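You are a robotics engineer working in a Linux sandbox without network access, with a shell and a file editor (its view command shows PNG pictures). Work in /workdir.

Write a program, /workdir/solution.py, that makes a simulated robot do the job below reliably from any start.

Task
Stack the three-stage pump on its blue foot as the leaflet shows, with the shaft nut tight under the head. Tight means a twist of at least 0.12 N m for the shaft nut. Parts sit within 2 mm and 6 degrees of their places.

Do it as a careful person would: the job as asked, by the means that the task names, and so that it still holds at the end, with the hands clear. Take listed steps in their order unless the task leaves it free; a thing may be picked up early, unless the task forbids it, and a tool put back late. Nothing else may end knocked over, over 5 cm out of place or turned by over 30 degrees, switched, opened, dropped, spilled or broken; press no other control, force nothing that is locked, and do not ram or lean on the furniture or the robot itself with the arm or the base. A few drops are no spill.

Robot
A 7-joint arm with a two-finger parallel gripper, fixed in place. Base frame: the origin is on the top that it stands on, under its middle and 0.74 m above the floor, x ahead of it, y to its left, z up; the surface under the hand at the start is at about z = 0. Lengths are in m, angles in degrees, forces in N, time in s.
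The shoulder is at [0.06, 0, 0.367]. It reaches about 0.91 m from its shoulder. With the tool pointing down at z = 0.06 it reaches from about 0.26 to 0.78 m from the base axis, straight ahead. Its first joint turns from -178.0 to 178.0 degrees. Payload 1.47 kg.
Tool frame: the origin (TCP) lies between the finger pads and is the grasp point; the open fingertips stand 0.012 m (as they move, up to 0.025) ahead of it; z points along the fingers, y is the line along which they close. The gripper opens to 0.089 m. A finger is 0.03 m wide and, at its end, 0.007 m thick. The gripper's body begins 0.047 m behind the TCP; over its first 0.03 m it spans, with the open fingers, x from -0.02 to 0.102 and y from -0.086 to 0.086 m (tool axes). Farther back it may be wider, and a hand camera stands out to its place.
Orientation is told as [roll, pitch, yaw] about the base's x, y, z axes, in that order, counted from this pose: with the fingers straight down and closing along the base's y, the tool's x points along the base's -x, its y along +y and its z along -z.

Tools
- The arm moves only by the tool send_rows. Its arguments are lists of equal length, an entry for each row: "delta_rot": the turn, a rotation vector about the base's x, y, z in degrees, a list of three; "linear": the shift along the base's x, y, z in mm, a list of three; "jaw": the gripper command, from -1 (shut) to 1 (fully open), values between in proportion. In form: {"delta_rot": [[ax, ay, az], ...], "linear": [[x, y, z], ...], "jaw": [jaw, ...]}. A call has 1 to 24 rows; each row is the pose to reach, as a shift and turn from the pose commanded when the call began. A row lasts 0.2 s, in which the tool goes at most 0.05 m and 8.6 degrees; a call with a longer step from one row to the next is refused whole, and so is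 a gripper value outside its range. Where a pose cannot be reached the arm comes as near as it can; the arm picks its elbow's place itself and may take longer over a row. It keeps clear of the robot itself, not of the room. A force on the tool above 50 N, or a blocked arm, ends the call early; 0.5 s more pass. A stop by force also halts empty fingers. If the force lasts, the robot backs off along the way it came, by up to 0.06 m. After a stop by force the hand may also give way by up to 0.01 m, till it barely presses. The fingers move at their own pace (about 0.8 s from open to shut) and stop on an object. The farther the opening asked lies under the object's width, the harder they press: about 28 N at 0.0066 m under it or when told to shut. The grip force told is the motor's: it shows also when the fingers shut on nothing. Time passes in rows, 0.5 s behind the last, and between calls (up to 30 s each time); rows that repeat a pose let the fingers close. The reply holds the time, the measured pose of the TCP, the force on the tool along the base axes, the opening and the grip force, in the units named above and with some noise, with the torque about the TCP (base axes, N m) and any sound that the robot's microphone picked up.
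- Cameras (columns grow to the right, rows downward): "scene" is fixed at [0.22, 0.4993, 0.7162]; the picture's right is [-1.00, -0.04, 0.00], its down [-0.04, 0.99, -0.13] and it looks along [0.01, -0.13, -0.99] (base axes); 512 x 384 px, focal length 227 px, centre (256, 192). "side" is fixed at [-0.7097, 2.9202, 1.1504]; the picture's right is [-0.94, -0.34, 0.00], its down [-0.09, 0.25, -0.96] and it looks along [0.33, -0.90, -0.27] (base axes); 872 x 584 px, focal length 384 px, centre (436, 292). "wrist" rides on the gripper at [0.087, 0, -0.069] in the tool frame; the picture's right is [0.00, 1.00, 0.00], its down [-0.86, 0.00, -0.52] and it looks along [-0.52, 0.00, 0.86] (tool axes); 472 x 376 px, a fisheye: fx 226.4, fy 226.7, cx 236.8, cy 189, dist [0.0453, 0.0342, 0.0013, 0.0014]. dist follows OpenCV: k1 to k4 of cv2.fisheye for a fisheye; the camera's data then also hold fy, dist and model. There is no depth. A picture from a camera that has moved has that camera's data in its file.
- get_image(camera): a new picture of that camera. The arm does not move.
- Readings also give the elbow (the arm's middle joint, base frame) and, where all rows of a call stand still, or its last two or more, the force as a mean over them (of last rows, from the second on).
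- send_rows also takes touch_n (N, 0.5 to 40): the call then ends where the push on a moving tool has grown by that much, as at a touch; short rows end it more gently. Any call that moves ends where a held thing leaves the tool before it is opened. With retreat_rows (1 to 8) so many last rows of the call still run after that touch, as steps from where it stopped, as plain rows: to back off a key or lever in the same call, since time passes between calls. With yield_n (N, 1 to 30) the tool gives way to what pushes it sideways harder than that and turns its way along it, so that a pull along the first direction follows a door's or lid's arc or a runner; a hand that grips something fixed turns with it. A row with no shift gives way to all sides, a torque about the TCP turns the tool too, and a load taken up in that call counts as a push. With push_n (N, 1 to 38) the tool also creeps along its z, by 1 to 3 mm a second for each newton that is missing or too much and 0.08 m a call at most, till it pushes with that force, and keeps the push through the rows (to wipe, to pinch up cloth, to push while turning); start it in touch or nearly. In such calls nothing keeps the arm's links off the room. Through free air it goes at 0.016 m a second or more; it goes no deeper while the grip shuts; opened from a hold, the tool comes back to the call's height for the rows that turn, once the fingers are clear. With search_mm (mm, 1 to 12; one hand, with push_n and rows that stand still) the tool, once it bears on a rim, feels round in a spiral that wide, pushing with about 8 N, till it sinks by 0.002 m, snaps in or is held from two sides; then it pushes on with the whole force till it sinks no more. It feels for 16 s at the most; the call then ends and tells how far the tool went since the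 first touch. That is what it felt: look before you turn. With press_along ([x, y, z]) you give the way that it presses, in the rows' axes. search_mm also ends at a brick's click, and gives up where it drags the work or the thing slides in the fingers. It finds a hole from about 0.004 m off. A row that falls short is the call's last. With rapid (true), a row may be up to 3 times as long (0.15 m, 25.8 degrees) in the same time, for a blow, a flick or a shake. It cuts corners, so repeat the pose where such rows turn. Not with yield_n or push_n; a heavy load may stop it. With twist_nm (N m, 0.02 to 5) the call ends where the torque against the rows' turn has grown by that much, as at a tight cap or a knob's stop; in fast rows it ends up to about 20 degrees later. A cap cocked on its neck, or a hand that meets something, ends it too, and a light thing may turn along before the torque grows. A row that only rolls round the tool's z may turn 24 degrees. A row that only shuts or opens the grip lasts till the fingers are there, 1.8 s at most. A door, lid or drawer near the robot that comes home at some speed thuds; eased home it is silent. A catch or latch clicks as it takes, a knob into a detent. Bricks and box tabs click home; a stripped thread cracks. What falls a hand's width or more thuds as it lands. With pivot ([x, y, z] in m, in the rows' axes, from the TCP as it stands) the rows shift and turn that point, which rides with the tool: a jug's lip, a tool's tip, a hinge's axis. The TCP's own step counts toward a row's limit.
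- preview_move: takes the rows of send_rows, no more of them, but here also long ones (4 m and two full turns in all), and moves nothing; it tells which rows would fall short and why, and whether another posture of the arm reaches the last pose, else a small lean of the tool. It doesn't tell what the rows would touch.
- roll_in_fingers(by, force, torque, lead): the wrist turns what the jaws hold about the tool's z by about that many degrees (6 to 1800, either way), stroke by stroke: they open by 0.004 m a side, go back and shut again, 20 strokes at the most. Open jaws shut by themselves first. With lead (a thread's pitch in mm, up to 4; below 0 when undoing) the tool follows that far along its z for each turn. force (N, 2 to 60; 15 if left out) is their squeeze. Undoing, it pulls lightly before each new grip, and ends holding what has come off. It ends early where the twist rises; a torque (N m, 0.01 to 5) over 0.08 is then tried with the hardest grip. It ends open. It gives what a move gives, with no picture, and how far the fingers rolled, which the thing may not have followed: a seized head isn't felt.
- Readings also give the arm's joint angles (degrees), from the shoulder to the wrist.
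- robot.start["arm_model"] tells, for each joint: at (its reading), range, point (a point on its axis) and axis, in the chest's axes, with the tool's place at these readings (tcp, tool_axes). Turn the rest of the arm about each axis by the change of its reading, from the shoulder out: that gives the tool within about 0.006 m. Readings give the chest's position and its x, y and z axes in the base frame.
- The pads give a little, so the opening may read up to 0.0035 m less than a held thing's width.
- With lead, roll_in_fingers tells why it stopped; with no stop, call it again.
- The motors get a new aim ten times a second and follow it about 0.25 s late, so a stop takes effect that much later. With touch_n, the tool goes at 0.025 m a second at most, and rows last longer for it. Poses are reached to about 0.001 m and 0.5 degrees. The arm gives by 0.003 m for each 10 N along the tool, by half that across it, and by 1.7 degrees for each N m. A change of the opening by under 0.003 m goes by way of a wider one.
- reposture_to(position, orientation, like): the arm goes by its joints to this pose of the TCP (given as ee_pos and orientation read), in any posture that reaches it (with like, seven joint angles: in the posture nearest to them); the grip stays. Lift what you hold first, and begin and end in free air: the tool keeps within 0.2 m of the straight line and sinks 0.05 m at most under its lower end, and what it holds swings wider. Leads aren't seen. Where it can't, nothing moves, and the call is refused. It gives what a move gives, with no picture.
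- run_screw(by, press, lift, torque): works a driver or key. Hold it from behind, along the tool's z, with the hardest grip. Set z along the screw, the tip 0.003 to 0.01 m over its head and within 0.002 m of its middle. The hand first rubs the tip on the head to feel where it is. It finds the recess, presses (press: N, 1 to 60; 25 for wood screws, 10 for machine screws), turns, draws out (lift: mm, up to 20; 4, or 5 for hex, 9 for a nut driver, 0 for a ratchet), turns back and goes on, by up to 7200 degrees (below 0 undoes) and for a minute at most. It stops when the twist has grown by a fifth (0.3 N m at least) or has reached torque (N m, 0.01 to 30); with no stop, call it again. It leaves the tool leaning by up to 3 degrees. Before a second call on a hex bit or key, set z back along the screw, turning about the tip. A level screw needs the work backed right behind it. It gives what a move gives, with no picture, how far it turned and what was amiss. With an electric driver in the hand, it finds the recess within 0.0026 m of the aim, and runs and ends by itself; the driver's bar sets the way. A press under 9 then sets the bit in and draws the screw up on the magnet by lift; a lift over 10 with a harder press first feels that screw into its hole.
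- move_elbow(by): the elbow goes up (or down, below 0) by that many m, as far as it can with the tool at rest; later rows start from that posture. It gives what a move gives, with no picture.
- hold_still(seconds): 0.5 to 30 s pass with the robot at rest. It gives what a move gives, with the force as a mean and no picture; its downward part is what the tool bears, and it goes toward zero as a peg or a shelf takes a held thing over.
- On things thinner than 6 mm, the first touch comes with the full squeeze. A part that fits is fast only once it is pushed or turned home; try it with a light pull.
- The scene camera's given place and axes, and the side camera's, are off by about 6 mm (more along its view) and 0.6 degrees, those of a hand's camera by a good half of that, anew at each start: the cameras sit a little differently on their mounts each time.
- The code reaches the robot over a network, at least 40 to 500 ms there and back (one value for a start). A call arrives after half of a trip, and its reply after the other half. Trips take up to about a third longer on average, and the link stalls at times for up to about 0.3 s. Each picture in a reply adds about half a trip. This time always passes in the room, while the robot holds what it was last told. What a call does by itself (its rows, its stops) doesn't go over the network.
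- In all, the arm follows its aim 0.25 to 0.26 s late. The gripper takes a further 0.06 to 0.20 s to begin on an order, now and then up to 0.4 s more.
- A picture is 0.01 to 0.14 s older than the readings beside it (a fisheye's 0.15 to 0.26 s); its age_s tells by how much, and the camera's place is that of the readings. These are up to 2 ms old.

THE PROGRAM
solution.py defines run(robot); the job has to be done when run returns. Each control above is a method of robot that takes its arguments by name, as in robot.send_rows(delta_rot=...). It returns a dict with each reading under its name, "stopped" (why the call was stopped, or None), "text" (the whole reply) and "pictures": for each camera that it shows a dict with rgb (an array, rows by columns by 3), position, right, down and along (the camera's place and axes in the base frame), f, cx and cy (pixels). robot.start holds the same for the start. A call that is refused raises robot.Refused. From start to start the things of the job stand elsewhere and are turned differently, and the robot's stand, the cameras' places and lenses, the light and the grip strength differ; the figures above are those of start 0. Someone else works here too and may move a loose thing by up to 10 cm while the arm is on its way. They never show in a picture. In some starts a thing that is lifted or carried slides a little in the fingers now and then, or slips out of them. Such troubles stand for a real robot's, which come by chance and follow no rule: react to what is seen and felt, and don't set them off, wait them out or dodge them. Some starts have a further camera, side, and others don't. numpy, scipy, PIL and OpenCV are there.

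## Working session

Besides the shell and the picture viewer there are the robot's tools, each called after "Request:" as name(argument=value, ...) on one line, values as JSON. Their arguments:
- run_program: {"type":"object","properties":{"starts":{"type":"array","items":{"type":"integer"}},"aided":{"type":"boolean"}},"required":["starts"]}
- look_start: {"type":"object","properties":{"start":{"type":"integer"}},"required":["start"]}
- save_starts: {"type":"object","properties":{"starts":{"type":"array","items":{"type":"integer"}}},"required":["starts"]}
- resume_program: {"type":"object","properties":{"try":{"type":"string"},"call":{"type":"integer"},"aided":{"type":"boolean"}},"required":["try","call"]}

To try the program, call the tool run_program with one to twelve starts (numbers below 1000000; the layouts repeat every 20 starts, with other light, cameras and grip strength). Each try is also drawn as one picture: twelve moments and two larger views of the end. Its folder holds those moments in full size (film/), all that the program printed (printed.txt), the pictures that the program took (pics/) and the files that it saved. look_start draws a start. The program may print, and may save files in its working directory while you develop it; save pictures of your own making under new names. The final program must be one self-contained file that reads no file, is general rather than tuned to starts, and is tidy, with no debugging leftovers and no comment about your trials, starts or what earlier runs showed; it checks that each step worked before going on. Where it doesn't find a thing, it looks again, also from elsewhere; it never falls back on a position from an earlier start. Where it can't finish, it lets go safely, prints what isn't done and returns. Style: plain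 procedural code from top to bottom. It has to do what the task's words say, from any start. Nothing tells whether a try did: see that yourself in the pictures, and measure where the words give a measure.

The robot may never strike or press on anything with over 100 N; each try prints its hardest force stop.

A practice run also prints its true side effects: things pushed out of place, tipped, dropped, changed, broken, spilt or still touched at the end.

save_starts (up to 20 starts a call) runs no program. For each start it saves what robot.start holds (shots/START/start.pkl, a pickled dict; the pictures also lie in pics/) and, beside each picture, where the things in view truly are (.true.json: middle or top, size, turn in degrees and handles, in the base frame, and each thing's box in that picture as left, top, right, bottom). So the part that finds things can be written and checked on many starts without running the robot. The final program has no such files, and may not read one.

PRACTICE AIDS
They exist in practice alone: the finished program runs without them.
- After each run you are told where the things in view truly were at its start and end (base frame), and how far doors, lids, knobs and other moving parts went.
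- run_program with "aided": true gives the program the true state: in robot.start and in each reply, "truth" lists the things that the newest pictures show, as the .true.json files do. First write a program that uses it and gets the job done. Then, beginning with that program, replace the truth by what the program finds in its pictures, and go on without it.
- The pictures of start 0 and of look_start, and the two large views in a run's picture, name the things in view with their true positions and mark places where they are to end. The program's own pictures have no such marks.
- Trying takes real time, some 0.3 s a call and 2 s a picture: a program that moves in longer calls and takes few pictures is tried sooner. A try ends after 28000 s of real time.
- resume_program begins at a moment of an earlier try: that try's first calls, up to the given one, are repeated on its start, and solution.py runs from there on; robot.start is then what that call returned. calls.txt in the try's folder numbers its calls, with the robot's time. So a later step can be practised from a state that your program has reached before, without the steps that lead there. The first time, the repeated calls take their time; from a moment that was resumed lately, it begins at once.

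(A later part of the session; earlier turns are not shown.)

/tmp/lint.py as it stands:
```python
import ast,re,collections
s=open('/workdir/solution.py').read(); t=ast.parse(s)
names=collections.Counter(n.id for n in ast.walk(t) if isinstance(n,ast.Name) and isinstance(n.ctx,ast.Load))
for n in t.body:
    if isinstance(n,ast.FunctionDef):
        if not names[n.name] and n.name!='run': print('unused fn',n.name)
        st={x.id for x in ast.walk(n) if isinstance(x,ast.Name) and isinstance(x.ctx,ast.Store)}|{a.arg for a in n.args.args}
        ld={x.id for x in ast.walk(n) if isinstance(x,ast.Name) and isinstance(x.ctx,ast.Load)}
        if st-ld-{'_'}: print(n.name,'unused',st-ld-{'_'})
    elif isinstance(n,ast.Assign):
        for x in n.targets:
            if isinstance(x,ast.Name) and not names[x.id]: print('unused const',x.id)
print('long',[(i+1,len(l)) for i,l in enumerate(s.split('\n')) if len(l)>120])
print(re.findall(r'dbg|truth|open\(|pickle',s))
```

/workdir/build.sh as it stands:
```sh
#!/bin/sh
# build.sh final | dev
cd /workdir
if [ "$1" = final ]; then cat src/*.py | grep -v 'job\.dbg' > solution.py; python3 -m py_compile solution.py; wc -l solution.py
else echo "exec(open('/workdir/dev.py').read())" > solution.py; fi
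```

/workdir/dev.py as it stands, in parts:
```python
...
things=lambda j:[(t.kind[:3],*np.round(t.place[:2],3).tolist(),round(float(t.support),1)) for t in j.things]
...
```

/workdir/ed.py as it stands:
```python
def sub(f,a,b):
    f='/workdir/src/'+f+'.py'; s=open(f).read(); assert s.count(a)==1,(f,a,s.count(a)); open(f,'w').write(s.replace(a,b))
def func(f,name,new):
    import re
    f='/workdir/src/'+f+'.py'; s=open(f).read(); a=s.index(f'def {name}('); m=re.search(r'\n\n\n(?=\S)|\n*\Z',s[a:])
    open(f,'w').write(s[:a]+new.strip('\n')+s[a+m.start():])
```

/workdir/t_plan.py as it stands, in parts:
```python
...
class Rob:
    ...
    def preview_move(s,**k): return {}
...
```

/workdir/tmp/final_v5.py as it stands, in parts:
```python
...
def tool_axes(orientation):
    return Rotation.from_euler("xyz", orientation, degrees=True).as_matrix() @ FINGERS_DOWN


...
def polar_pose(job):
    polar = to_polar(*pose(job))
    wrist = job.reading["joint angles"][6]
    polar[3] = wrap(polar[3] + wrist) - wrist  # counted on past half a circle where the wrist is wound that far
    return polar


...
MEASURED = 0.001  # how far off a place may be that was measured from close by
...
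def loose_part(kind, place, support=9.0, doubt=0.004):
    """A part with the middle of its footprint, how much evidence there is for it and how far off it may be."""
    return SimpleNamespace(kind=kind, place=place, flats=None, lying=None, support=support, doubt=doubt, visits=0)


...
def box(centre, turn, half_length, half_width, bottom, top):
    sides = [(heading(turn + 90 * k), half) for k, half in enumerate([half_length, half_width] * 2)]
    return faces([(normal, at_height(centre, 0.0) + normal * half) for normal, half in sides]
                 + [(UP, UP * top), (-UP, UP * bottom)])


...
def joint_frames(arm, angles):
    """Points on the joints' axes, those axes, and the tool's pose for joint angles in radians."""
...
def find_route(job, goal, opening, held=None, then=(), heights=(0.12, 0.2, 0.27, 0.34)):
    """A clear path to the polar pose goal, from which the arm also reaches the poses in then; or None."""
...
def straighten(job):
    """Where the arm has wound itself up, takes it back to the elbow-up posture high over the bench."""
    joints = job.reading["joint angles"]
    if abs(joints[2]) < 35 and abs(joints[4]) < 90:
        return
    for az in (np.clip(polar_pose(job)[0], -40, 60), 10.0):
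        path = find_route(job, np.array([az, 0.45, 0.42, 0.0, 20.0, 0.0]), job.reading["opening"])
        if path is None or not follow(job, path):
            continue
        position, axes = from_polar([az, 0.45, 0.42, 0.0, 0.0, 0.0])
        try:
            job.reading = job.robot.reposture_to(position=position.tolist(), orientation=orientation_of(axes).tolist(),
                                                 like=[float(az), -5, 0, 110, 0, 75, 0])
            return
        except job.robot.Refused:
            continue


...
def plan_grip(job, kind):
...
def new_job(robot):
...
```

Request:
run_program(starts=[924,925,927,929,933,936,937,938,939,941,946,950], aided=false)

```text
start 924: the program ran to its end; ended at 977 s after 475 calls; force stops 0; side effects: none; picture: runs/068_start924/film.png
truly, at the start (base frame, m): shaft spacer middle [0.64, 0.41, 0.008], turned -16.0 degrees; stage chamber middle [0.278, 0.351, 0.019], turned 156.0 degrees; stage impeller middle [0.616, 0.157, 0.008], turned -106.0 degrees; shaft spacer middle [0.179, 0.339, 0.008], turned -120.0 degrees; stage chamber middle [0.065, 0.414, 0.019], turned -17.0 degrees; stage impeller middle [0.547, 0.309, 0.008], turned -85.0 degrees; shaft spacer middle [0.595, 0.432, 0.008], turned -179.0 degrees; stage chamber middle [0.379, 0.114, 0.019], turned 50.0 degrees; stage impeller middle [0.667, 0.273, 0.008], turned -110.0 degrees; pump head middle [0.774, 0.441, 0.019], turned -86.0 degrees; shaft nut middle [0.477, 0.204, 0.008], turned 169.0 degrees
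truly, at the end (base frame, m): stage chamber middle [0.435, 0.33, 0.047], turned 140.0 degrees; stage chamber middle [0.435, 0.329, 0.111], turned -66.0 degrees; stage impeller middle [0.435, 0.33, 0.111], turned -125.0 degrees; stage chamber middle [0.435, 0.329, 0.079], turned 102.0 degrees; pump head middle [0.435, 0.329, 0.143], turned -77.0 degrees; shaft nut middle [0.435, 0.33, 0.126], turned 156.0 degrees; leaflet middle [0.487, 0.595, 0.133], turned 3.0 degrees

start 925: the program ran to its end; ended at 948 s after 513 calls; force stops 0; side effects: none; picture: runs/068_start925/film.png
truly, at the start (base frame, m): shaft spacer middle [0.553, 0.28, 0.008], turned -36.0 degrees; stage chamber middle [0.238, 0.275, 0.019], turned -155.0 degrees; stage impeller middle [0.486, 0.147, 0.008], turned -106.0 degrees; shaft spacer middle [0.418, 0.463, 0.008], turned -91.0 degrees; stage chamber middle [0.034, 0.303, 0.019], turned 73.0 degrees; stage impeller middle [0.742, 0.397, 0.008], turned 157.0 degrees; shaft spacer middle [0.482, 0.219, 0.008], turned -166.0 degrees; stage chamber middle [0.363, 0.17, 0.019], turned 88.0 degrees; stage impeller middle [0.564, 0.448, 0.008], turned -98.0 degrees; pump head middle [0.779, 0.168, 0.019], turned -85.0 degrees; shaft nut middle [0.346, 0.433, 0.008], turned -147.0 degrees
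truly, at the end (base frame, m): stage chamber middle [0.435, 0.33, 0.047], turned -127.0 degrees; stage chamber middle [0.435, 0.33, 0.111], turned -27.0 degrees; stage impeller middle [0.435, 0.33, 0.111], turned 178.0 degrees; stage chamber middle [0.435, 0.33, 0.079], turned 46.0 degrees; stage impeller middle [0.435, 0.33, 0.047], turned -121.0 degrees; pump head middle [0.435, 0.33, 0.143], turned -59.0 degrees; shaft nut middle [0.435, 0.33, 0.126], turned 156.0 degrees; leaflet middle [0.391, 0.645, 0.133], turned 1.0 degrees

start 927: the program ran to its end; ended at 878 s after 477 calls; force stops 0; side effects: none; picture: runs/068_start927/film.png
truly, at the start (base frame, m): shaft spacer middle [0.319, -0.732, 0.008], turned -177.0 degrees; stage chamber middle [0.172, -0.64, 0.019], turned 174.0 degrees; stage impeller middle [0.302, -0.109, 0.008], turned -145.0 degrees; shaft spacer middle [0.132, -0.466, 0.008], turned 77.0 degrees; stage chamber middle [0.205, -0.785, 0.019], turned 176.0 degrees; stage impeller middle [0.141, -0.219, 0.008], turned -178.0 degrees; shaft spacer middle [0.273, -0.333, 0.008], turned -11.0 degrees; stage chamber middle [0.338, -0.617, 0.019], turned 85.0 degrees; stage impeller middle [0.422, -0.38, 0.008], turned -59.0 degrees; pump head middle [0.437, -0.115, 0.019], turned -113.0 degrees; shaft nut middle [0.37, -0.273, 0.008], turned -159.0 degrees
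truly, at the end (base frame, m): stage chamber middle [0.27, -0.465, 0.079], turned -170.0 degrees; stage impeller middle [0.27, -0.465, 0.111], turned -152.0 degrees; stage chamber middle [0.27, -0.465, 0.111], turned -169.0 degrees; stage chamber middle [0.27, -0.465, 0.047], turned 85.0 degrees; pump head middle [0.27, -0.465, 0.143], turned -162.0 degrees; shaft nut middle [0.27, -0.465, 0.126], turned 171.0 degrees; leaflet middle [-0.028, -0.449, 0.133], turned 95.0 degrees

start 929: the program ran to its end; ended at 783 s after 469 calls; force stops 0; side effects: none; picture: runs/068_start929/film.png
truly, at the start (base frame, m): shaft spacer middle [0.549, 0.264, 0.008], turned -108.0 degrees; stage chamber middle [0.301, 0.407, 0.019], turned 6.0 degrees; stage impeller middle [0.446, 0.16, 0.008], turned -33.0 degrees; shaft spacer middle [0.556, 0.363, 0.008], turned 119.0 degrees; stage chamber middle [0.142, 0.381, 0.019], turned 97.0 degrees; stage impeller middle [0.648, 0.506, 0.008], turned -132.0 degrees; shaft spacer middle [0.325, 0.196, 0.008], turned -65.0 degrees; stage chamber middle [0.195, 0.26, 0.019], turned 0.0 degrees; stage impeller middle [0.754, 0.401, 0.008], turned 98.0 degrees; pump head middle [0.67, 0.269, 0.019], turned 52.0 degrees; shaft nut middle [0.379, 0.43, 0.008], turned -106.0 degrees
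truly, at the end (base frame, m): stage chamber middle [0.435, 0.33, 0.047], turned -14.0 degrees; stage chamber middle [0.435, 0.33, 0.079], turned 61.0 degrees; stage chamber middle [0.435, 0.33, 0.111], turned 38.0 degrees; stage impeller middle [0.435, 0.33, 0.111], turned 116.0 degrees; pump head middle [0.435, 0.329, 0.143], turned 71.0 degrees; shaft nut middle [0.435, 0.33, 0.126], turned -149.0 degrees; leaflet middle [0.341, 0.628, 0.133], turned 5.0 degrees

start 933: the program ran to its end; ended at 928 s after 532 calls; force stops 0; side effects: none; picture: runs/068_start933/film.png
truly, at the start (base frame, m): shaft spacer middle [0.609, 0.33, 0.008], turned -11.0 degrees; stage chamber middle [0.389, 0.357, 0.019], turned -180.0 degrees; stage impeller middle [0.687, 0.314, 0.008], turned -102.0 degrees; shaft spacer middle [0.563, 0.325, 0.008], turned 23.0 degrees; stage chamber middle [0.267, 0.221, 0.019], turned 39.0 degrees; stage impeller middle [0.74, 0.075, 0.008], turned 118.0 degrees; shaft spacer middle [0.609, 0.209, 0.008], turned 144.0 degrees; stage chamber middle [0.289, 0.029, 0.019], turned 132.0 degrees; stage impeller middle [0.48, 0.007, 0.008], turned 64.0 degrees; pump head middle [0.874, 0.141, 0.019], turned -77.0 degrees; shaft nut middle [0.597, 0.281, 0.008], turned -10.0 degrees
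truly, at the end (base frame, m): stage chamber middle [0.485, 0.23, 0.047], turned 160.0 degrees; stage chamber middle [0.486, 0.23, 0.079], turned 66.0 degrees; stage impeller middle [0.485, 0.23, 0.111], turned 118.0 degrees; stage chamber middle [0.486, 0.23, 0.111], turned 80.0 degrees; pump head middle [0.485, 0.23, 0.143], turned -58.0 degrees; shaft nut middle [0.485, 0.23, 0.126], turned -35.0 degrees; leaflet middle [0.578, 0.539, 0.133], turned -4.0 degrees

start 936: the program ran to its end; ended at 842 s after 473 calls; force stops 0; side effects: none; picture: runs/068_start936/film.png
truly, at the start (base frame, m): shaft spacer middle [0.624, 0.394, 0.008], turned 126.0 degrees; stage chamber middle [0.699, 0.164, 0.019], turned 113.0 degrees; stage impeller middle [0.383, 0.109, 0.008], turned 116.0 degrees; shaft spacer middle [0.484, 0.117, 0.008], turned -18.0 degrees; stage chamber middle [0.806, 0.012, 0.019], turned -107.0 degrees; stage impeller middle [0.277, 0.459, 0.008], turned 99.0 degrees; shaft spacer middle [0.116, 0.294, 0.008], turned 54.0 degrees; stage chamber middle [0.774, 0.365, 0.019], turned 167.0 degrees; stage impeller middle [0.498, 0.381, 0.008], turned -29.0 degrees; pump head middle [0.268, 0.265, 0.019], turned -140.0 degrees; shaft nut middle [0.37, 0.292, 0.008], turned 111.0 degrees
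truly, at the end (base frame, m): stage chamber middle [0.515, 0.22, 0.047], turned 125.0 degrees; stage chamber middle [0.515, 0.22, 0.111], turned -69.0 degrees; stage impeller middle [0.515, 0.22, 0.111], turned 61.0 degrees; stage chamber middle [0.515, 0.22, 0.079], turned 168.0 degrees; stage impeller middle [0.515, 0.22, 0.047], turned -61.0 degrees; pump head middle [0.515, 0.22, 0.143], turned -121.0 degrees; shaft nut middle [0.515, 0.22, 0.126], turned 87.0 degrees; leaflet middle [0.448, -0.066, 0.133], turned -176.0 degrees

start 937: the program ran to its end; ended at 1124 s after 1209 calls; force stops 0; side effects: none; picture: runs/068_start937/film.png
truly, at the start (base frame, m): shaft spacer middle [0.303, -0.127, 0.008], turned -134.0 degrees; stage chamber middle [0.361, 0.113, 0.019], turned 14.0 degrees; stage impeller middle [0.597, -0.034, 0.008], turned 177.0 degrees; shaft spacer middle [0.37, -0.194, 0.008], turned 85.0 degrees; stage chamber middle [0.239, 0.322, 0.019], turned 114.0 degrees; stage impeller middle [0.225, -0.188, 0.008], turned -93.0 degrees; shaft spacer middle [0.267, 0.012, 0.008], turned -111.0 degrees; stage chamber middle [0.225, 0.167, 0.019], turned -45.0 degrees; stage impeller middle [0.707, -0.105, 0.008], turned 67.0 degrees; pump head middle [0.749, -0.265, 0.019], turned -52.0 degrees; shaft nut middle [0.531, -0.085, 0.008], turned -93.0 degrees
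truly, at the end (base frame, m): stage chamber middle [0.435, -0.038, 0.047], turned 0.0 degrees; stage chamber middle [0.435, -0.038, 0.079], turned 60.0 degrees; stage impeller middle [0.435, -0.039, 0.111], turned -40.0 degrees; stage chamber middle [0.435, -0.038, 0.111], turned -136.0 degrees; pump head middle [0.749, -0.265, 0.019], turned -52.0 degrees; shaft nut middle [0.531, -0.085, 0.008], turned -93.0 degrees; leaflet middle [0.682, 0.16, 0.133], turned -44.0 degrees
Stopped: the nut could not be put on. Not put on: nut, head.

start 938: the program ran to its end; ended at 907 s after 518 calls; force stops 0; side effects: none; picture: runs/068_start938/film.png
truly, at the start (base frame, m): shaft spacer middle [0.14, 0.226, 0.008], turned -153.0 degrees; stage chamber middle [0.268, 0.41, 0.019], turned 69.0 degrees; stage impeller middle [0.454, 0.37, 0.008], turned 109.0 degrees; shaft spacer middle [0.386, 0.098, 0.008], turned -70.0 degrees; stage chamber middle [0.074, 0.416, 0.019], turned 2.0 degrees; stage impeller middle [0.597, 0.357, 0.008], turned -33.0 degrees; shaft spacer middle [0.709, 0.381, 0.008], turned 71.0 degrees; stage chamber middle [-0.088, 0.367, 0.019], turned 135.0 degrees; stage impeller middle [0.556, 0.068, 0.008], turned -146.0 degrees; pump head middle [0.686, 0.111, 0.019], turned 116.0 degrees; shaft nut middle [0.491, 0.196, 0.008], turned 127.0 degrees
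truly, at the end (base frame, m): stage chamber middle [0.335, 0.28, 0.047], turned 35.0 degrees; stage chamber middle [0.336, 0.28, 0.079], turned -55.0 degrees; stage chamber middle [0.336, 0.28, 0.111], turned 86.0 degrees; stage impeller middle [0.335, 0.28, 0.111], turned -121.0 degrees; pump head middle [0.335, 0.28, 0.143], turned -180.0 degrees; shaft nut middle [0.335, 0.28, 0.126], turned 100.0 degrees; leaflet middle [0.342, 0.589, 0.133], turned 2.0 degrees

start 939: the program ran to its end; ended at 930 s after 509 calls; force stops 0; side effects: none; picture: runs/068_start939/film.png
truly, at the start (base frame, m): shaft spacer middle [0.555, -0.166, 0.008], turned -138.0 degrees; stage chamber middle [0.392, -0.126, 0.019], turned 157.0 degrees; stage impeller middle [0.399, -0.48, 0.008], turned 1.0 degrees; shaft spacer middle [0.26, -0.226, 0.008], turned -155.0 degrees; stage chamber middle [0.402, 0.023, 0.019], turned 65.0 degrees; stage impeller middle [0.299, -0.698, 0.008], turned -94.0 degrees; shaft spacer middle [0.366, -0.574, 0.008], turned -45.0 degrees; stage chamber middle [0.193, -0.103, 0.019], turned -69.0 degrees; stage impeller middle [0.146, -0.412, 0.008], turned -117.0 degrees; pump head middle [0.176, -0.579, 0.019], turned -161.0 degrees; shaft nut middle [0.48, -0.38, 0.008], turned 71.0 degrees
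truly, at the end (base frame, m): stage chamber middle [0.33, -0.335, 0.047], turned 157.0 degrees; stage chamber middle [0.329, -0.336, 0.079], turned 39.0 degrees; stage impeller middle [0.33, -0.335, 0.111], turned -94.0 degrees; stage chamber middle [0.33, -0.336, 0.111], turned 9.0 degrees; stage impeller middle [0.33, -0.335, 0.047], turned -91.0 degrees; pump head middle [0.33, -0.336, 0.143], turned -133.0 degrees; shaft nut middle [0.33, -0.335, 0.126], turned 8.0 degrees; leaflet middle [0.641, -0.417, 0.133], turned -89.0 degrees

start 941: the program ran to its end; ended at 1128 s after 637 calls; force stops 0; side effects: none; picture: runs/068_start941/film.png
truly, at the start (base frame, m): shaft spacer middle [0.311, -0.272, 0.008], turned -7.0 degrees; stage chamber middle [0.16, -0.548, 0.019], turned 90.0 degrees; stage impeller middle [0.381, -0.375, 0.008], turned 83.0 degrees; shaft spacer middle [0.301, -0.468, 0.008], turned -143.0 degrees; stage chamber middle [0.2, -0.759, 0.019], turned -98.0 degrees; stage impeller middle [0.156, -0.437, 0.008], turned -73.0 degrees; shaft spacer middle [0.362, -0.215, 0.008], turned 111.0 degrees; stage chamber middle [0.339, -0.626, 0.019], turned 106.0 degrees; stage impeller middle [0.331, 0.092, 0.008], turned -92.0 degrees; pump head middle [0.219, 0.03, 0.019], turned 82.0 degrees; shaft nut middle [0.358, -0.502, 0.008], turned -133.0 degrees; leaflet middle [-0.045, -0.458, 0.133], turned 93.0 degrees; leaflet middle [-0.321, -0.365, 0.133], turned -90.0 degrees
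truly, at the end (base frame, m): stage chamber middle [0.27, -0.365, 0.047], turned 110.0 degrees; stage impeller middle [0.27, -0.365, 0.079], turned 86.0 degrees; stage chamber middle [0.27, -0.365, 0.111], turned -79.0 degrees; stage impeller middle [0.27, -0.365, 0.047], turned -34.0 degrees; stage chamber middle [0.269, -0.365, 0.079], turned 111.0 degrees; stage impeller middle [0.27, -0.365, 0.111], turned 146.0 degrees; pump head middle [0.27, -0.365, 0.143], turned -102.0 degrees; shaft nut middle [0.27, -0.365, 0.126], turned 172.0 degrees; leaflet middle [-0.045, -0.458, 0.133], turned 93.0 degrees

start 946: the program ran to its end; ended at 958 s after 535 calls; force stops 0; side effects: none; picture: runs/068_start946/film.png
truly, at the start (base frame, m): shaft spacer middle [0.447, 0.138, 0.008], turned 164.0 degrees; stage chamber middle [0.53, 0.085, 0.019], turned 141.0 degrees; stage impeller middle [0.48, -0.347, 0.008], turned -49.0 degrees; shaft spacer middle [0.418, 0.063, 0.008], turned -89.0 degrees; stage chamber middle [0.269, 0.126, 0.019], turned 120.0 degrees; stage impeller middle [0.755, -0.158, 0.008], turned 83.0 degrees; shaft spacer middle [0.653, -0.108, 0.008], turned 176.0 degrees; stage chamber middle [0.383, -0.224, 0.019], turned 108.0 degrees; stage impeller middle [0.579, -0.181, 0.008], turned -27.0 degrees; pump head middle [0.629, -0.299, 0.019], turned 145.0 degrees; shaft nut middle [0.322, 0.01, 0.008], turned 121.0 degrees; leaflet middle [0.692, 0.16, 0.133], turned -47.0 degrees
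truly, at the end (base frame, m): stage chamber middle [0.47, -0.074, 0.047], turned 120.0 degrees; stage chamber middle [0.47, -0.074, 0.111], turned 149.0 degrees; stage impeller middle [0.47, -0.074, 0.111], turned 72.0 degrees; stage chamber middle [0.47, -0.073, 0.079], turned 134.0 degrees; pump head middle [0.47, -0.074, 0.143], turned 158.0 degrees; shaft nut middle [0.47, -0.074, 0.126], turned 43.0 degrees

start 950: the program ran to its end; ended at 1023 s after 535 calls; force stops 0; side effects: none; picture: runs/068_start950/film.png
truly, at the start (base frame, m): shaft spacer middle [0.351, 0.275, 0.008], turned 133.0 degrees; stage chamber middle [0.253, -0.112, 0.019], turned 143.0 degrees; stage impeller middle [0.314, -0.236, 0.008], turned -111.0 degrees; shaft spacer middle [0.472, 0.154, 0.008], turned -9.0 degrees; stage chamber middle [0.349, 0.448, 0.019], turned 76.0 degrees; stage impeller middle [0.557, -0.006, 0.008], turned -130.0 degrees; shaft spacer middle [0.277, 0.128, 0.008], turned -67.0 degrees; stage chamber middle [0.178, 0.252, 0.019], turned -10.0 degrees; stage impeller middle [0.733, -0.068, 0.008], turned -10.0 degrees; pump head middle [0.576, -0.259, 0.019], turned -51.0 degrees; shaft nut middle [0.603, 0.068, 0.008], turned -179.0 degrees
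truly, at the end (base frame, m): stage chamber middle [0.4, 0.067, 0.079], turned -167.0 degrees; stage impeller middle [0.399, 0.067, 0.111], turned -106.0 degrees; stage chamber middle [0.4, 0.067, 0.047], turned -18.0 degrees; stage chamber middle [0.4, 0.067, 0.111], turned -78.0 degrees; pump head middle [0.4, 0.066, 0.143], turned -72.0 degrees; shaft nut middle [0.399, 0.067, 0.126], turned -174.0 degrees; leaflet middle [0.623, 0.278, 0.133], turned -49.0 degrees
```

```bash
cd /workdir; awk '{print $1,$2,$4}' runs/068_start937/calls.txt | tail -n +340 | awk '{k=$3; if(k==p){n++} else {if(p)printf "%s%s ",substr(p,1,4),(n>1?"x"n:""); if(k=="get_image")printf "[%s@%d]",$1,$2; p=k;n=1}} END{print p,n}' | cut -c1-5000
```

```text
hold [341@599]get_ send hold [344@603]get_ sendx2 hold [348@611]get_ send hold [351@615]get_ send hold [354@619]get_ send hold [357@623]get_ send hold [360@627]get_ send hold [363@632]get_ send hold [366@636]get_ send hold [369@640]get_ send hold [372@644]get_ prev send repo prev send hold [379@657]get_ sendx7 prev sendx2 move sendx4 hold [396@685]get_ sendx5 hold [403@701]get_ sendx5 prev send hold [412@713]get_ prev sendx2 move hold [418@721]get_ sendx7 prev send move send move sendx2 hold [434@744]get_ sendx9 prev sendx2 hold [448@767]get_ prev sendx2 move send move send move hold [458@781]get_ prevx750 send_rows 1
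```

View /workdir/runs/068_start937/film.png

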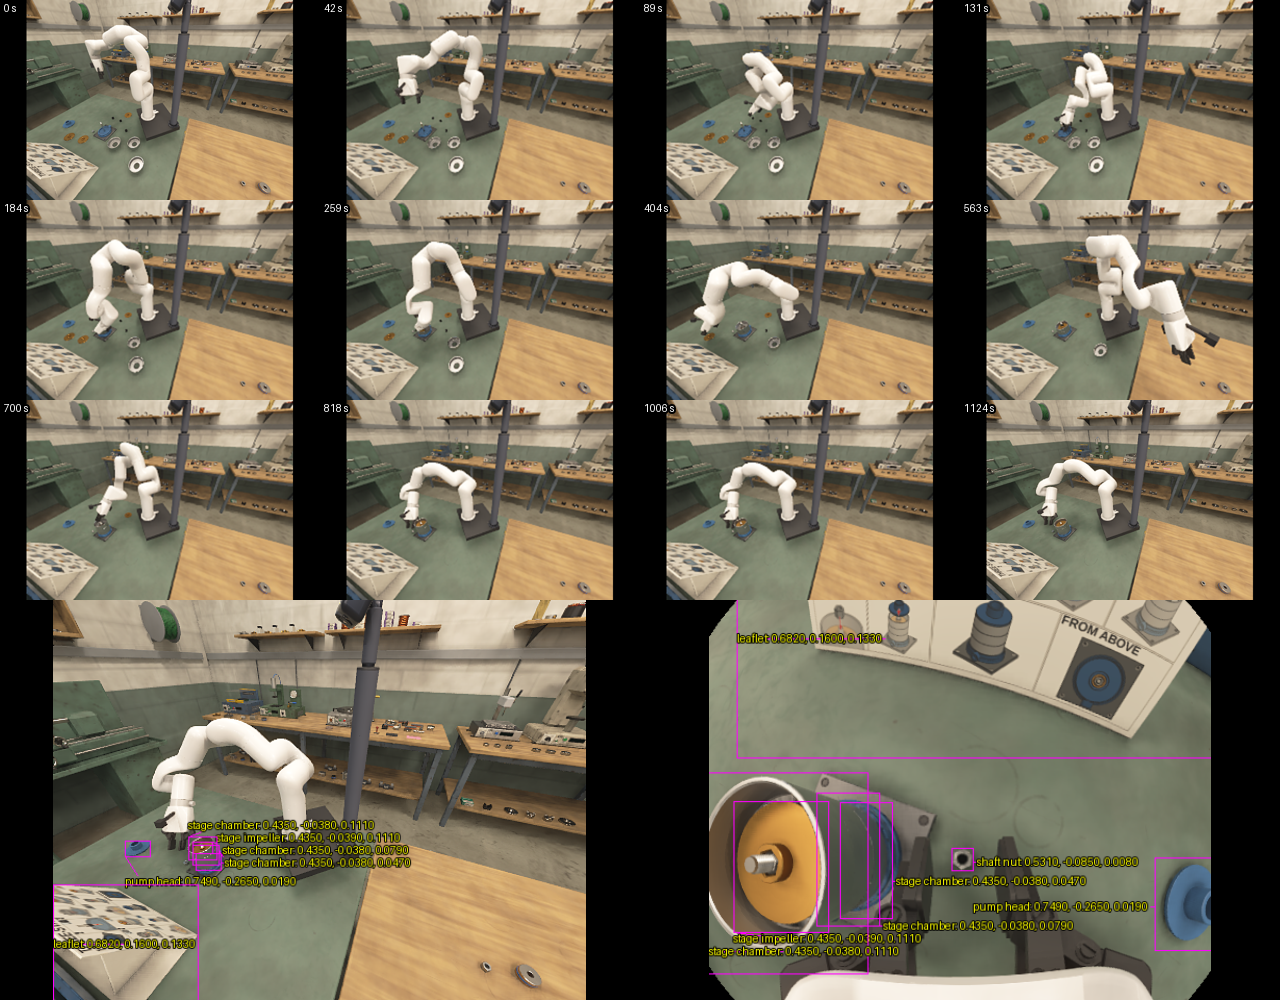

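```bash
cd /workdir; sed -n 76,143p src/f_room.py; grep -n "def previewed" -B1 -A28 src/*.py | cut -d- -f3- | head -60
```

```text
def joint_frames(arm, angles):
    """Points on the joints' axes, those axes, and the tool's pose for joint angles in radians."""
    turned, moved, points, axes = np.eye(3), np.zeros(3), [], []
    for point, axis, angle in zip(arm.points, arm.axes, angles - arm.angles):
        points.append(turned @ point + moved)
        axes.append(turned @ axis)
        step = cv2.Rodrigues(axes[-1] * angle)[0]
        turned, moved = step @ turned, step @ (moved - points[-1]) + points[-1]
    return np.array(points), np.array(axes), turned @ arm.tool[0] + moved, turned @ arm.tool[1]


def arm_passes(job, path):
    """Follows the path with a model of the arm: it has to reach, and its wrist and forearm have to keep clear."""
    arm, angles, balls = job.arm, np.radians(job.reading["joint angles"]), []
    for position, tool in zip(*from_polar(path)):
        for _ in range(8):
            points, axes, tcp, now = joint_frames(arm, angles)
            error = np.r_[position - tcp, 0.3 * cv2.Rodrigues(tool @ now.T)[0].ravel()]
            if np.linalg.norm(error) < 0.002:
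                break
            room = np.minimum(angles - arm.limits[0], arm.limits[1] - angles)
            jacobian = np.vstack([np.cross(axes, tcp - points).T, 0.3 * axes.T])
            eased = jacobian * np.clip(room / 0.3, 0.15, 1.0)
            inverse = eased.T @ np.linalg.inv(jacobian @ eased.T + 2e-4 * np.eye(6))
            drift = -0.02 * angles * [0, 0, 1, 0, 0.3, 0, 0.3]
            angles = np.clip(angles + inverse @ (error - jacobian @ drift) + drift, *arm.limits)
        if np.linalg.norm(error) > 0.008:
            return False
        balls += [[*(points[5] + axes[5] * side), 0.052] for side in (-0.04, 0.0, 0.04)]
        balls += [[*(points[5] - axes[4] * back + axes[5] * side), 0.052]
                  for back in (0.06, 0.12, 0.2) for side in (-0.03, 0.03)]
    balls = np.array(balls)
    low_wrist = placed(np.array([[-0.076, 0.0, -0.247, 0.055]]), *from_polar(path))
    return (shaft_gap(job, np.vstack([balls, low_wrist])) > 0.005
            and (polytope_gap(job.leaflet, balls[:, :3]) - balls[:, 3]).min() > 0.015)


def routes(start, goal, heights):
    """Lists of corners from start to goal: at each travel height, direct or by way of the easy middle reach."""
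    for height in heights:
        for near, far in ((0.0, 1.0), (0.3, 0.68), (0.48, 0.58)):
            a, b = start.copy(), goal.copy()
            for corner in (a, b):
                corner[1:3] = np.clip(corner[1], near, far), max(corner[2], height)
            if near == 0.0 or a[1] != start[1] or b[1] != goal[1]:
                yield [start, a, b, goal]


def find_route(job, goal, opening, held=None, then=(), heights=(0.12, 0.2, 0.27, 0.34)):
    """A clear path to the polar pose goal, from which the arm also reaches the poses in then; or None."""
    start = polar_pose(job)
    ends = min(path_gap(job, end[None], opening, held) for end in (start, goal))
    cramped, tried = cramp([start, goal]) + 0.003, 0
    if abs(goal[3] - start[3]) < 40 and np.linalg.norm(from_polar(goal)[0] - from_polar(start)[0]) < 0.06:
        heights = (0.0, *heights)
    for corners in sorted(routes(start, goal, heights), key=lambda corners: cramp(through(corners)) > cramped):
        path = through(corners)
        if path_gap(job, np.vstack([start, path]), opening, held) < min(0.012, ends - 0.002):
            continue
        whole = through([*corners, *then])
        if arm_passes(job, whole) and previewed(job, whole):
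            return path
        tried += 1
        if tried == 5:
            break
    return None



src/b_pose.py:170:def previewed(job, path):
    """Asks the robot whether it can follow a path from where it is."""
    position, axes = pose(job)
    positions, all_axes = from_polar(path[np.unique(np.linspace(len(path) - 1, 0, 24).round().astype(int))])
    try:
        reply = job.robot.preview_move(**rows(job, positions - position, rotation_vector(all_axes @ axes.T)))
    except job.robot.Refused:
        return False
    return not str(reply.get("would fall short")).startswith("row")
```

```bash
cd /workdir; cat > solution.py <<'EOF'
import numpy as np
def run(robot):
    r=robot.hold_still(seconds=0.5)
    def show(r): print(r['ee_pos'],r['orientation'],r['joint angles'],r['elbow'],r['stopped'],[ (k,r[k]) for k in r if k.startswith('out of')])
    show(r); print(robot.start.get('arm_model',{}).get('range'))
    def pv(lin,rot=None):
        try:
            q=robot.preview_move(linear=lin,delta_rot=rot or [[0,0,0]]*len(lin),jaw=[-0.25]*len(lin)); print('pv',lin[-1],str(q.get('would fall short'))[:260])
        except robot.Refused as e: print('refused',e)
    pv([[0,0,0]]); pv([[0,0,1]]); pv([[0,0,20]]); pv([[0,0,20*i] for i in range(1,13)]); pv([[0,0,-20]])
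    for i in range(3):
        r=robot.send_rows(linear=[[0,0,5*i] for i in range(1,9)],delta_rot=[[0,0,0]]*8,jaw=[-0.25]*8,touch_n=10); show(r)
        pv([[0,0,0]]); pv([[0,0,20*i] for i in range(1,13)])
EOF
grep -n "def follow" -A32 src/b_pose.py; grep -n "def rows" -A22 src/b_pose.py; grep -n "def send" -A16 src/b_pose.py;  grep -n "def shift" -A12 src/b_pose.py
```

```text
131:def follow(job, path):
132-    """Moves along a path; tells whether the hand got to its end.
133-
134-    The elbow of a folded or twisted arm swings out and down as the hand goes, so it is raised every few rows.
135-    """
136-    while len(path):
137-        wary = abs(job.reading["joint angles"][2]) > 45 or cramp(path[:24]) > 0
138-        piece, path = np.split(path, [4 if wary else 24])
139-        position, axes = pose(job)
140-        positions, all_axes = from_polar(piece)
141-        if not send(job, positions - position, rotation_vector(all_axes @ axes.T)):
142-            return False
143-        if abs(job.reading["joint angles"][2]) > 45 and job.reading["elbow"][2] < 0.56:
144-            job.reading = job.robot.move_elbow(by=0.15)
145-    return True
146-
147-
148-def settle(job, position, axes, rounds=3):
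149-    """Closes in on a nearby pose, averaging out the arm's scatter."""
150-    for n in range(rounds):
151-        now, now_axes = pose(job)
152-        off, turn = position - now, rotation_vector(axes @ now_axes.T)
153-        if np.linalg.norm(off) < 0.0005 and np.linalg.norm(turn) < 0.5:
154-            break
155-        gain = 1.0 if np.linalg.norm(off) > 0.003 else 1.0 / (n + 1) ** 0.7
156-        if not shift(job, off * gain, turn * gain):
157-            return False
158-    return True
159-
160-
161-def jaw_for(width):
162-    return float(np.clip(2 * width / FULL_OPENING - 1, -1, 1))
163-
113:def rows(job, shifts, turns):
114-    return dict(linear=(np.asarray(shifts) * 1000).tolist(), delta_rot=np.asarray(turns, float).tolist(),
115-                jaw=[job.jaw] * len(shifts))
116-
117-
118-def send(job, shifts, turns, **options):
119-    """Runs the rows; tells whether they ran to their end."""
120-    job.reading = job.robot.send_rows(**rows(job, shifts, turns), **options)
121-    return not job.reading["stopped"] and not fell_short(job.reading)
122-
123-
124-def shift(job, by, turn=(0.0, 0.0, 0.0), step=0.02, rest=0, **options):
125-    """A short straight move, counted from the pose last commanded."""
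126-    count = int(np.clip(np.ceil(max(np.linalg.norm(by) / step, np.linalg.norm(turn) / 6)), 1, 24 - rest))
127-    share = np.minimum(np.arange(1, count + rest + 1) / count, 1.0)[:, None]
128-    return send(job, share * by, share * turn, **options)
129-
130-
131-def follow(job, path):
132-    """Moves along a path; tells whether the hand got to its end.
133-
134-    The elbow of a folded or twisted arm swings out and down as the hand goes, so it is raised every few rows.
135-    """
118:def send(job, shifts, turns, **options):
119-    """Runs the rows; tells whether they ran to their end."""
120-    job.reading = job.robot.send_rows(**rows(job, shifts, turns), **options)
121-    return not job.reading["stopped"] and not fell_short(job.reading)
122-
123-
124-def shift(job, by, turn=(0.0, 0.0, 0.0), step=0.02, rest=0, **options):
125-    """A short straight move, counted from the pose last commanded."""
126-    count = int(np.clip(np.ceil(max(np.linalg.norm(by) / step, np.linalg.norm(turn) / 6)), 1, 24 - rest))
127-    share = np.minimum(np.arange(1, count + rest + 1) / count, 1.0)[:, None]
128-    return send(job, share * by, share * turn, **options)
129-
130-
131-def follow(job, path):
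132-    """Moves along a path; tells whether the hand got to its end.
133-
134-    The elbow of a folded or twisted arm swings out and down as the hand goes, so it is raised every few rows.
124:def shift(job, by, turn=(0.0, 0.0, 0.0), step=0.02, rest=0, **options):
125-    """A short straight move, counted from the pose last commanded."""
126-    count = int(np.clip(np.ceil(max(np.linalg.norm(by) / step, np.linalg.norm(turn) / 6)), 1, 24 - rest))
127-    share = np.minimum(np.arange(1, count + rest + 1) / count, 1.0)[:, None]
128-    return send(job, share * by, share * turn, **options)
129-
130-
131-def follow(job, path):
132-    """Moves along a path; tells whether the hand got to its end.
133-
134-    The elbow of a folded or twisted arm swings out and down as the hand goes, so it is raised every few rows.
135-    """
136-    while len(path):
```

Request:
resume_program(try="068_start937", call=458, aided=true)

```text
start 937: the program ran to its end; ended at 794 s after 15 calls; force stops 0; side effects: none; picture: runs/069_start937/film.png
truly, at the start (base frame, m): shaft spacer middle [0.303, -0.127, 0.008], turned -134.0 degrees; stage chamber middle [0.361, 0.113, 0.019], turned 14.0 degrees; stage impeller middle [0.597, -0.034, 0.008], turned 177.0 degrees; shaft spacer middle [0.37, -0.194, 0.008], turned 85.0 degrees; stage chamber middle [0.239, 0.322, 0.019], turned 114.0 degrees; stage impeller middle [0.225, -0.188, 0.008], turned -93.0 degrees; shaft spacer middle [0.267, 0.012, 0.008], turned -111.0 degrees; stage chamber middle [0.225, 0.167, 0.019], turned -45.0 degrees; stage impeller middle [0.707, -0.105, 0.008], turned 67.0 degrees; pump head middle [0.749, -0.265, 0.019], turned -52.0 degrees; shaft nut middle [0.531,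 -0.085, 0.008], turned -93.0 degrees
truly, at the end (base frame, m): stage chamber middle [0.435, -0.038, 0.047], turned 0.0 degrees; stage chamber middle [0.435, -0.038, 0.079], turned 60.0 degrees; stage impeller middle [0.435, -0.039, 0.111], turned -40.0 degrees; stage chamber middle [0.435, -0.038, 0.111], turned -136.0 degrees; pump head middle [0.749, -0.265, 0.019], turned -52.0 degrees; shaft nut middle [0.531, -0.085, 0.008], turned -93.0 degrees; leaflet middle [0.682, 0.16, 0.133], turned -44.0 degrees
[0.5285, -0.0922, 0.0771] [0.0, 40.3, -115.2] [137.7, -58.4, -169.4, 89.8, -138.1, -49.3, 46.4] [0.2706, -0.1793, 0.4773] None []
[[-175.0, 175.0], [-116.0, 118.0], [-175.0, 175.0], [-3.0, 181.0], [-175.0, 175.0], [-95.0, 178.0], [-175.0, 175.0]]
pv [0, 0, 0] None
pv [0, 0, 1] None
pv [0, 0, 20] None
pv [0, 0, 240] None
pv [0, 0, -20] None
[0.528, -0.0925, 0.1174] [-0.1, 40.3, -115.2] [133.9, -53.6, -163.3, 91.2, -144.8, -49.9, 53.9] [0.2549, -0.1794, 0.5007] None []
pv [0, 0, 0] None
pv [0, 0, 240] None
[0.528, -0.0923, 0.1576] [0.0, 40.3, -115.2] [132.2, -48.9, -160.1, 92.0, -147.8, -52.1, 58.9] [0.2443, -0.1764, 0.5223] None []
pv [0, 0, 0] None
pv [0, 0, 240] None
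[0.5282, -0.0921, 0.1973] [0.0, 40.3, -115.2] [132.3, -44.3, -159.7, 92.1, -148.0, -55.5, 62.2] [0.2389, -0.1658, 0.5418] None []
pv [0, 0, 0] None
pv [0, 0, 240] None
```

```bash
cd /workdir; cp tmp/final_v5.py solution.py; python3 -m py_compile solution.py; python3 /tmp/lint.py; cmp solution.py runs/068_start924/solution.py && echo "same as the version tried in run 068"; diff -r src tmp/src_v5 && echo srcsame
```

```text
long []
[]
same as the version tried in run 068
srcsame
```

```bash
cd /workdir; cat > tmp/e6.py <<'EOF'
from ed import *
sub('g_look','''    for az in (np.clip(polar_pose(job)[0], -40, 60), 10.0):
        path = find_route(job, np.array([az, 0.45, 0.42, 0.0, 20.0, 0.0]), job.reading["opening"])
''','''    for az, turning in ((np.clip(polar_pose(job)[0], -40, 60), True), (10.0, True), (polar_pose(job)[0], False)):
        now = polar_pose(job)  # joints near their ends may let the hand rise only as it is
        high = np.array([az, 0.45, 0.42, 0.0, 20.0, 0.0]) if turning else np.r_[now[:2], 0.42, now[3:]]
        path = find_route(job, high, job.reading["opening"])
''')
EOF
PYTHONPATH=/workdir python3 tmp/e6.py; ./build.sh final; python3 /tmp/lint.py; cp solution.py tmp/final_v6.py; diff tmp/final_v5.py tmp/final_v6.py; grep -n "^def box" -A3 solution.py
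cat >> solution.py <<'EOF'


def run(robot):
    start = robot.start
    print(sorted(start), start["arm_model"]["at"], start["arm_model"]["tcp"], start["joint angles"], start["ee_pos"])
    if "wrist" not in start.get("pictures", {}):
        start["pictures"] = robot.get_image(camera="wrist")["pictures"]
    job = new_job(robot)
    job.arm.tool = joint_tool = (np.array(start["ee_pos"]), tool_axes(start["orientation"]))
    if np.abs(np.array(start["arm_model"]["at"]) - start["joint angles"]).max() > 2:
        m = start["arm_model"]
        axes = np.array(m["tool_axes"])
        job.arm.tool = min(((np.array(m["tcp"]) + start["chest position"], a) for a in (axes, axes.T)),
                           key=lambda t: (setattr(job.arm, "tool", t), np.abs(joint_frames(job.arm, np.radians(start["joint angles"]))[3] - joint_tool[1]).sum())[1])
    job.foot, job.stack_top, job.jaw = np.array([0.435, -0.038, 0.0]), 0.13, -0.25
    job.leaflet = box([0.71, 0.19], 46.0, 0.1, 0.2, -1.0, 0.27)
    print("model", joint_frames(job.arm, np.radians(start["joint angles"]))[2])
    straighten(job)
    r = job.reading
    print("after", r["ee_pos"], r["orientation"], r["joint angles"], r["elbow"], r["stopped"])
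    job.things = [loose_part("nut", np.array([0.531, -0.085, 0.0]), doubt=MEASURED)]
    job.things[0].flats = 27.0
    choice, path = plan_grip(job, "nut")
    print("plan", choice and choice[1:], path is not None and len(path))
EOF
```

```text
1625 solution.py
long []
[]
978,979c978,981
<     for az in (np.clip(polar_pose(job)[0], -40, 60), 10.0):
<         path = find_route(job, np.array([az, 0.45, 0.42, 0.0, 20.0, 0.0]), job.reading["opening"])
---
>     for az, turning in ((np.clip(polar_pose(job)[0], -40, 60), True), (10.0, True), (polar_pose(job)[0], False)):
>         now = polar_pose(job)  # joints near their ends may let the hand rise only as it is
>         high = np.array([az, 0.45, 0.42, 0.0, 20.0, 0.0]) if turning else np.r_[now[:2], 0.42, now[3:]]
>         path = find_route(job, high, job.reading["opening"])
717:def box(centre, turn, half_length, half_width, bottom, top):
718-    sides = [(heading(turn + 90 * k), half) for k, half in enumerate([half_length, half_width] * 2)]
719-    return faces([(normal, at_height(centre, 0.0) + normal * half) for normal, half in sides]
720-                 + [(UP, UP * top), (-UP, UP * bottom)])
```

Request:
resume_program(try="068_start937", call=458, aided=true)

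```text
start 937: the program ran to its end; ended at 793 s after 7 calls; force stops 0; side effects: none; picture: runs/070_start937/film.png
truly, at the start (base frame, m): shaft spacer middle [0.303, -0.127, 0.008], turned -134.0 degrees; stage chamber middle [0.361, 0.113, 0.019], turned 14.0 degrees; stage impeller middle [0.597, -0.034, 0.008], turned 177.0 degrees; shaft spacer middle [0.37, -0.194, 0.008], turned 85.0 degrees; stage chamber middle [0.239, 0.322, 0.019], turned 114.0 degrees; stage impeller middle [0.225, -0.188, 0.008], turned -93.0 degrees; shaft spacer middle [0.267, 0.012, 0.008], turned -111.0 degrees; stage chamber middle [0.225, 0.167, 0.019], turned -45.0 degrees; stage impeller middle [0.707, -0.105, 0.008], turned 67.0 degrees; pump head middle [0.749, -0.265, 0.019], turned -52.0 degrees; shaft nut middle [0.531, -0.085, 0.008], turned -93.0 degrees
truly, at the end (base frame, m): stage chamber middle [0.435, -0.038, 0.047], turned 0.0 degrees; stage chamber middle [0.435, -0.038, 0.079], turned 60.0 degrees; stage impeller middle [0.435, -0.039, 0.111], turned -40.0 degrees; stage chamber middle [0.435, -0.038, 0.111], turned -136.0 degrees; pump head middle [0.749, -0.265, 0.019], turned -52.0 degrees; shaft nut middle [0.531, -0.085, 0.008], turned -93.0 degrees
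['arm_model', 'chest axes', 'chest position', 'contact_force', 'ee_pos', 'elbow', 'grasp_force', 'joint angles', 'moment', 'opening', 'orientation', 'pictures', 'stopped', 'taken', 'text', 'time_s', 'truth'] [-49.29, 1.39, -0.86, 106.16, 0.03, 72.45, 129.8] [0.3712, -0.3727, 0.0155] [137.7, -58.4, -169.4, 89.8, -138.1, -49.3, 46.4] [0.5284, -0.0924, 0.0772]
model [ 0.52838794 -0.09191383  0.07696528]
after [0.5021, -0.0873, 0.4197] [0.0, -0.1, 168.8] [-7.8, -5.7, -3.2, 107.9, -0.3, 77.8, 0.3] [0.0832, -0.0062, 0.6623] None
plan (np.float64(-2.999999999999993), -20, 0, 0.0) 11
```

```bash
cd /workdir; cp tmp/final_v5.py solution.py
```

```text
(no output)
```

```bash
cd /workdir; cp tmp/final_v6.py solution.py; rm -rf tmp/src_v6; cp -r src tmp/src_v6; python3 -m py_compile solution.py; python3 /tmp/lint.py; grep -c "^def run" solution.py
```

```text
long []
[]
1
```

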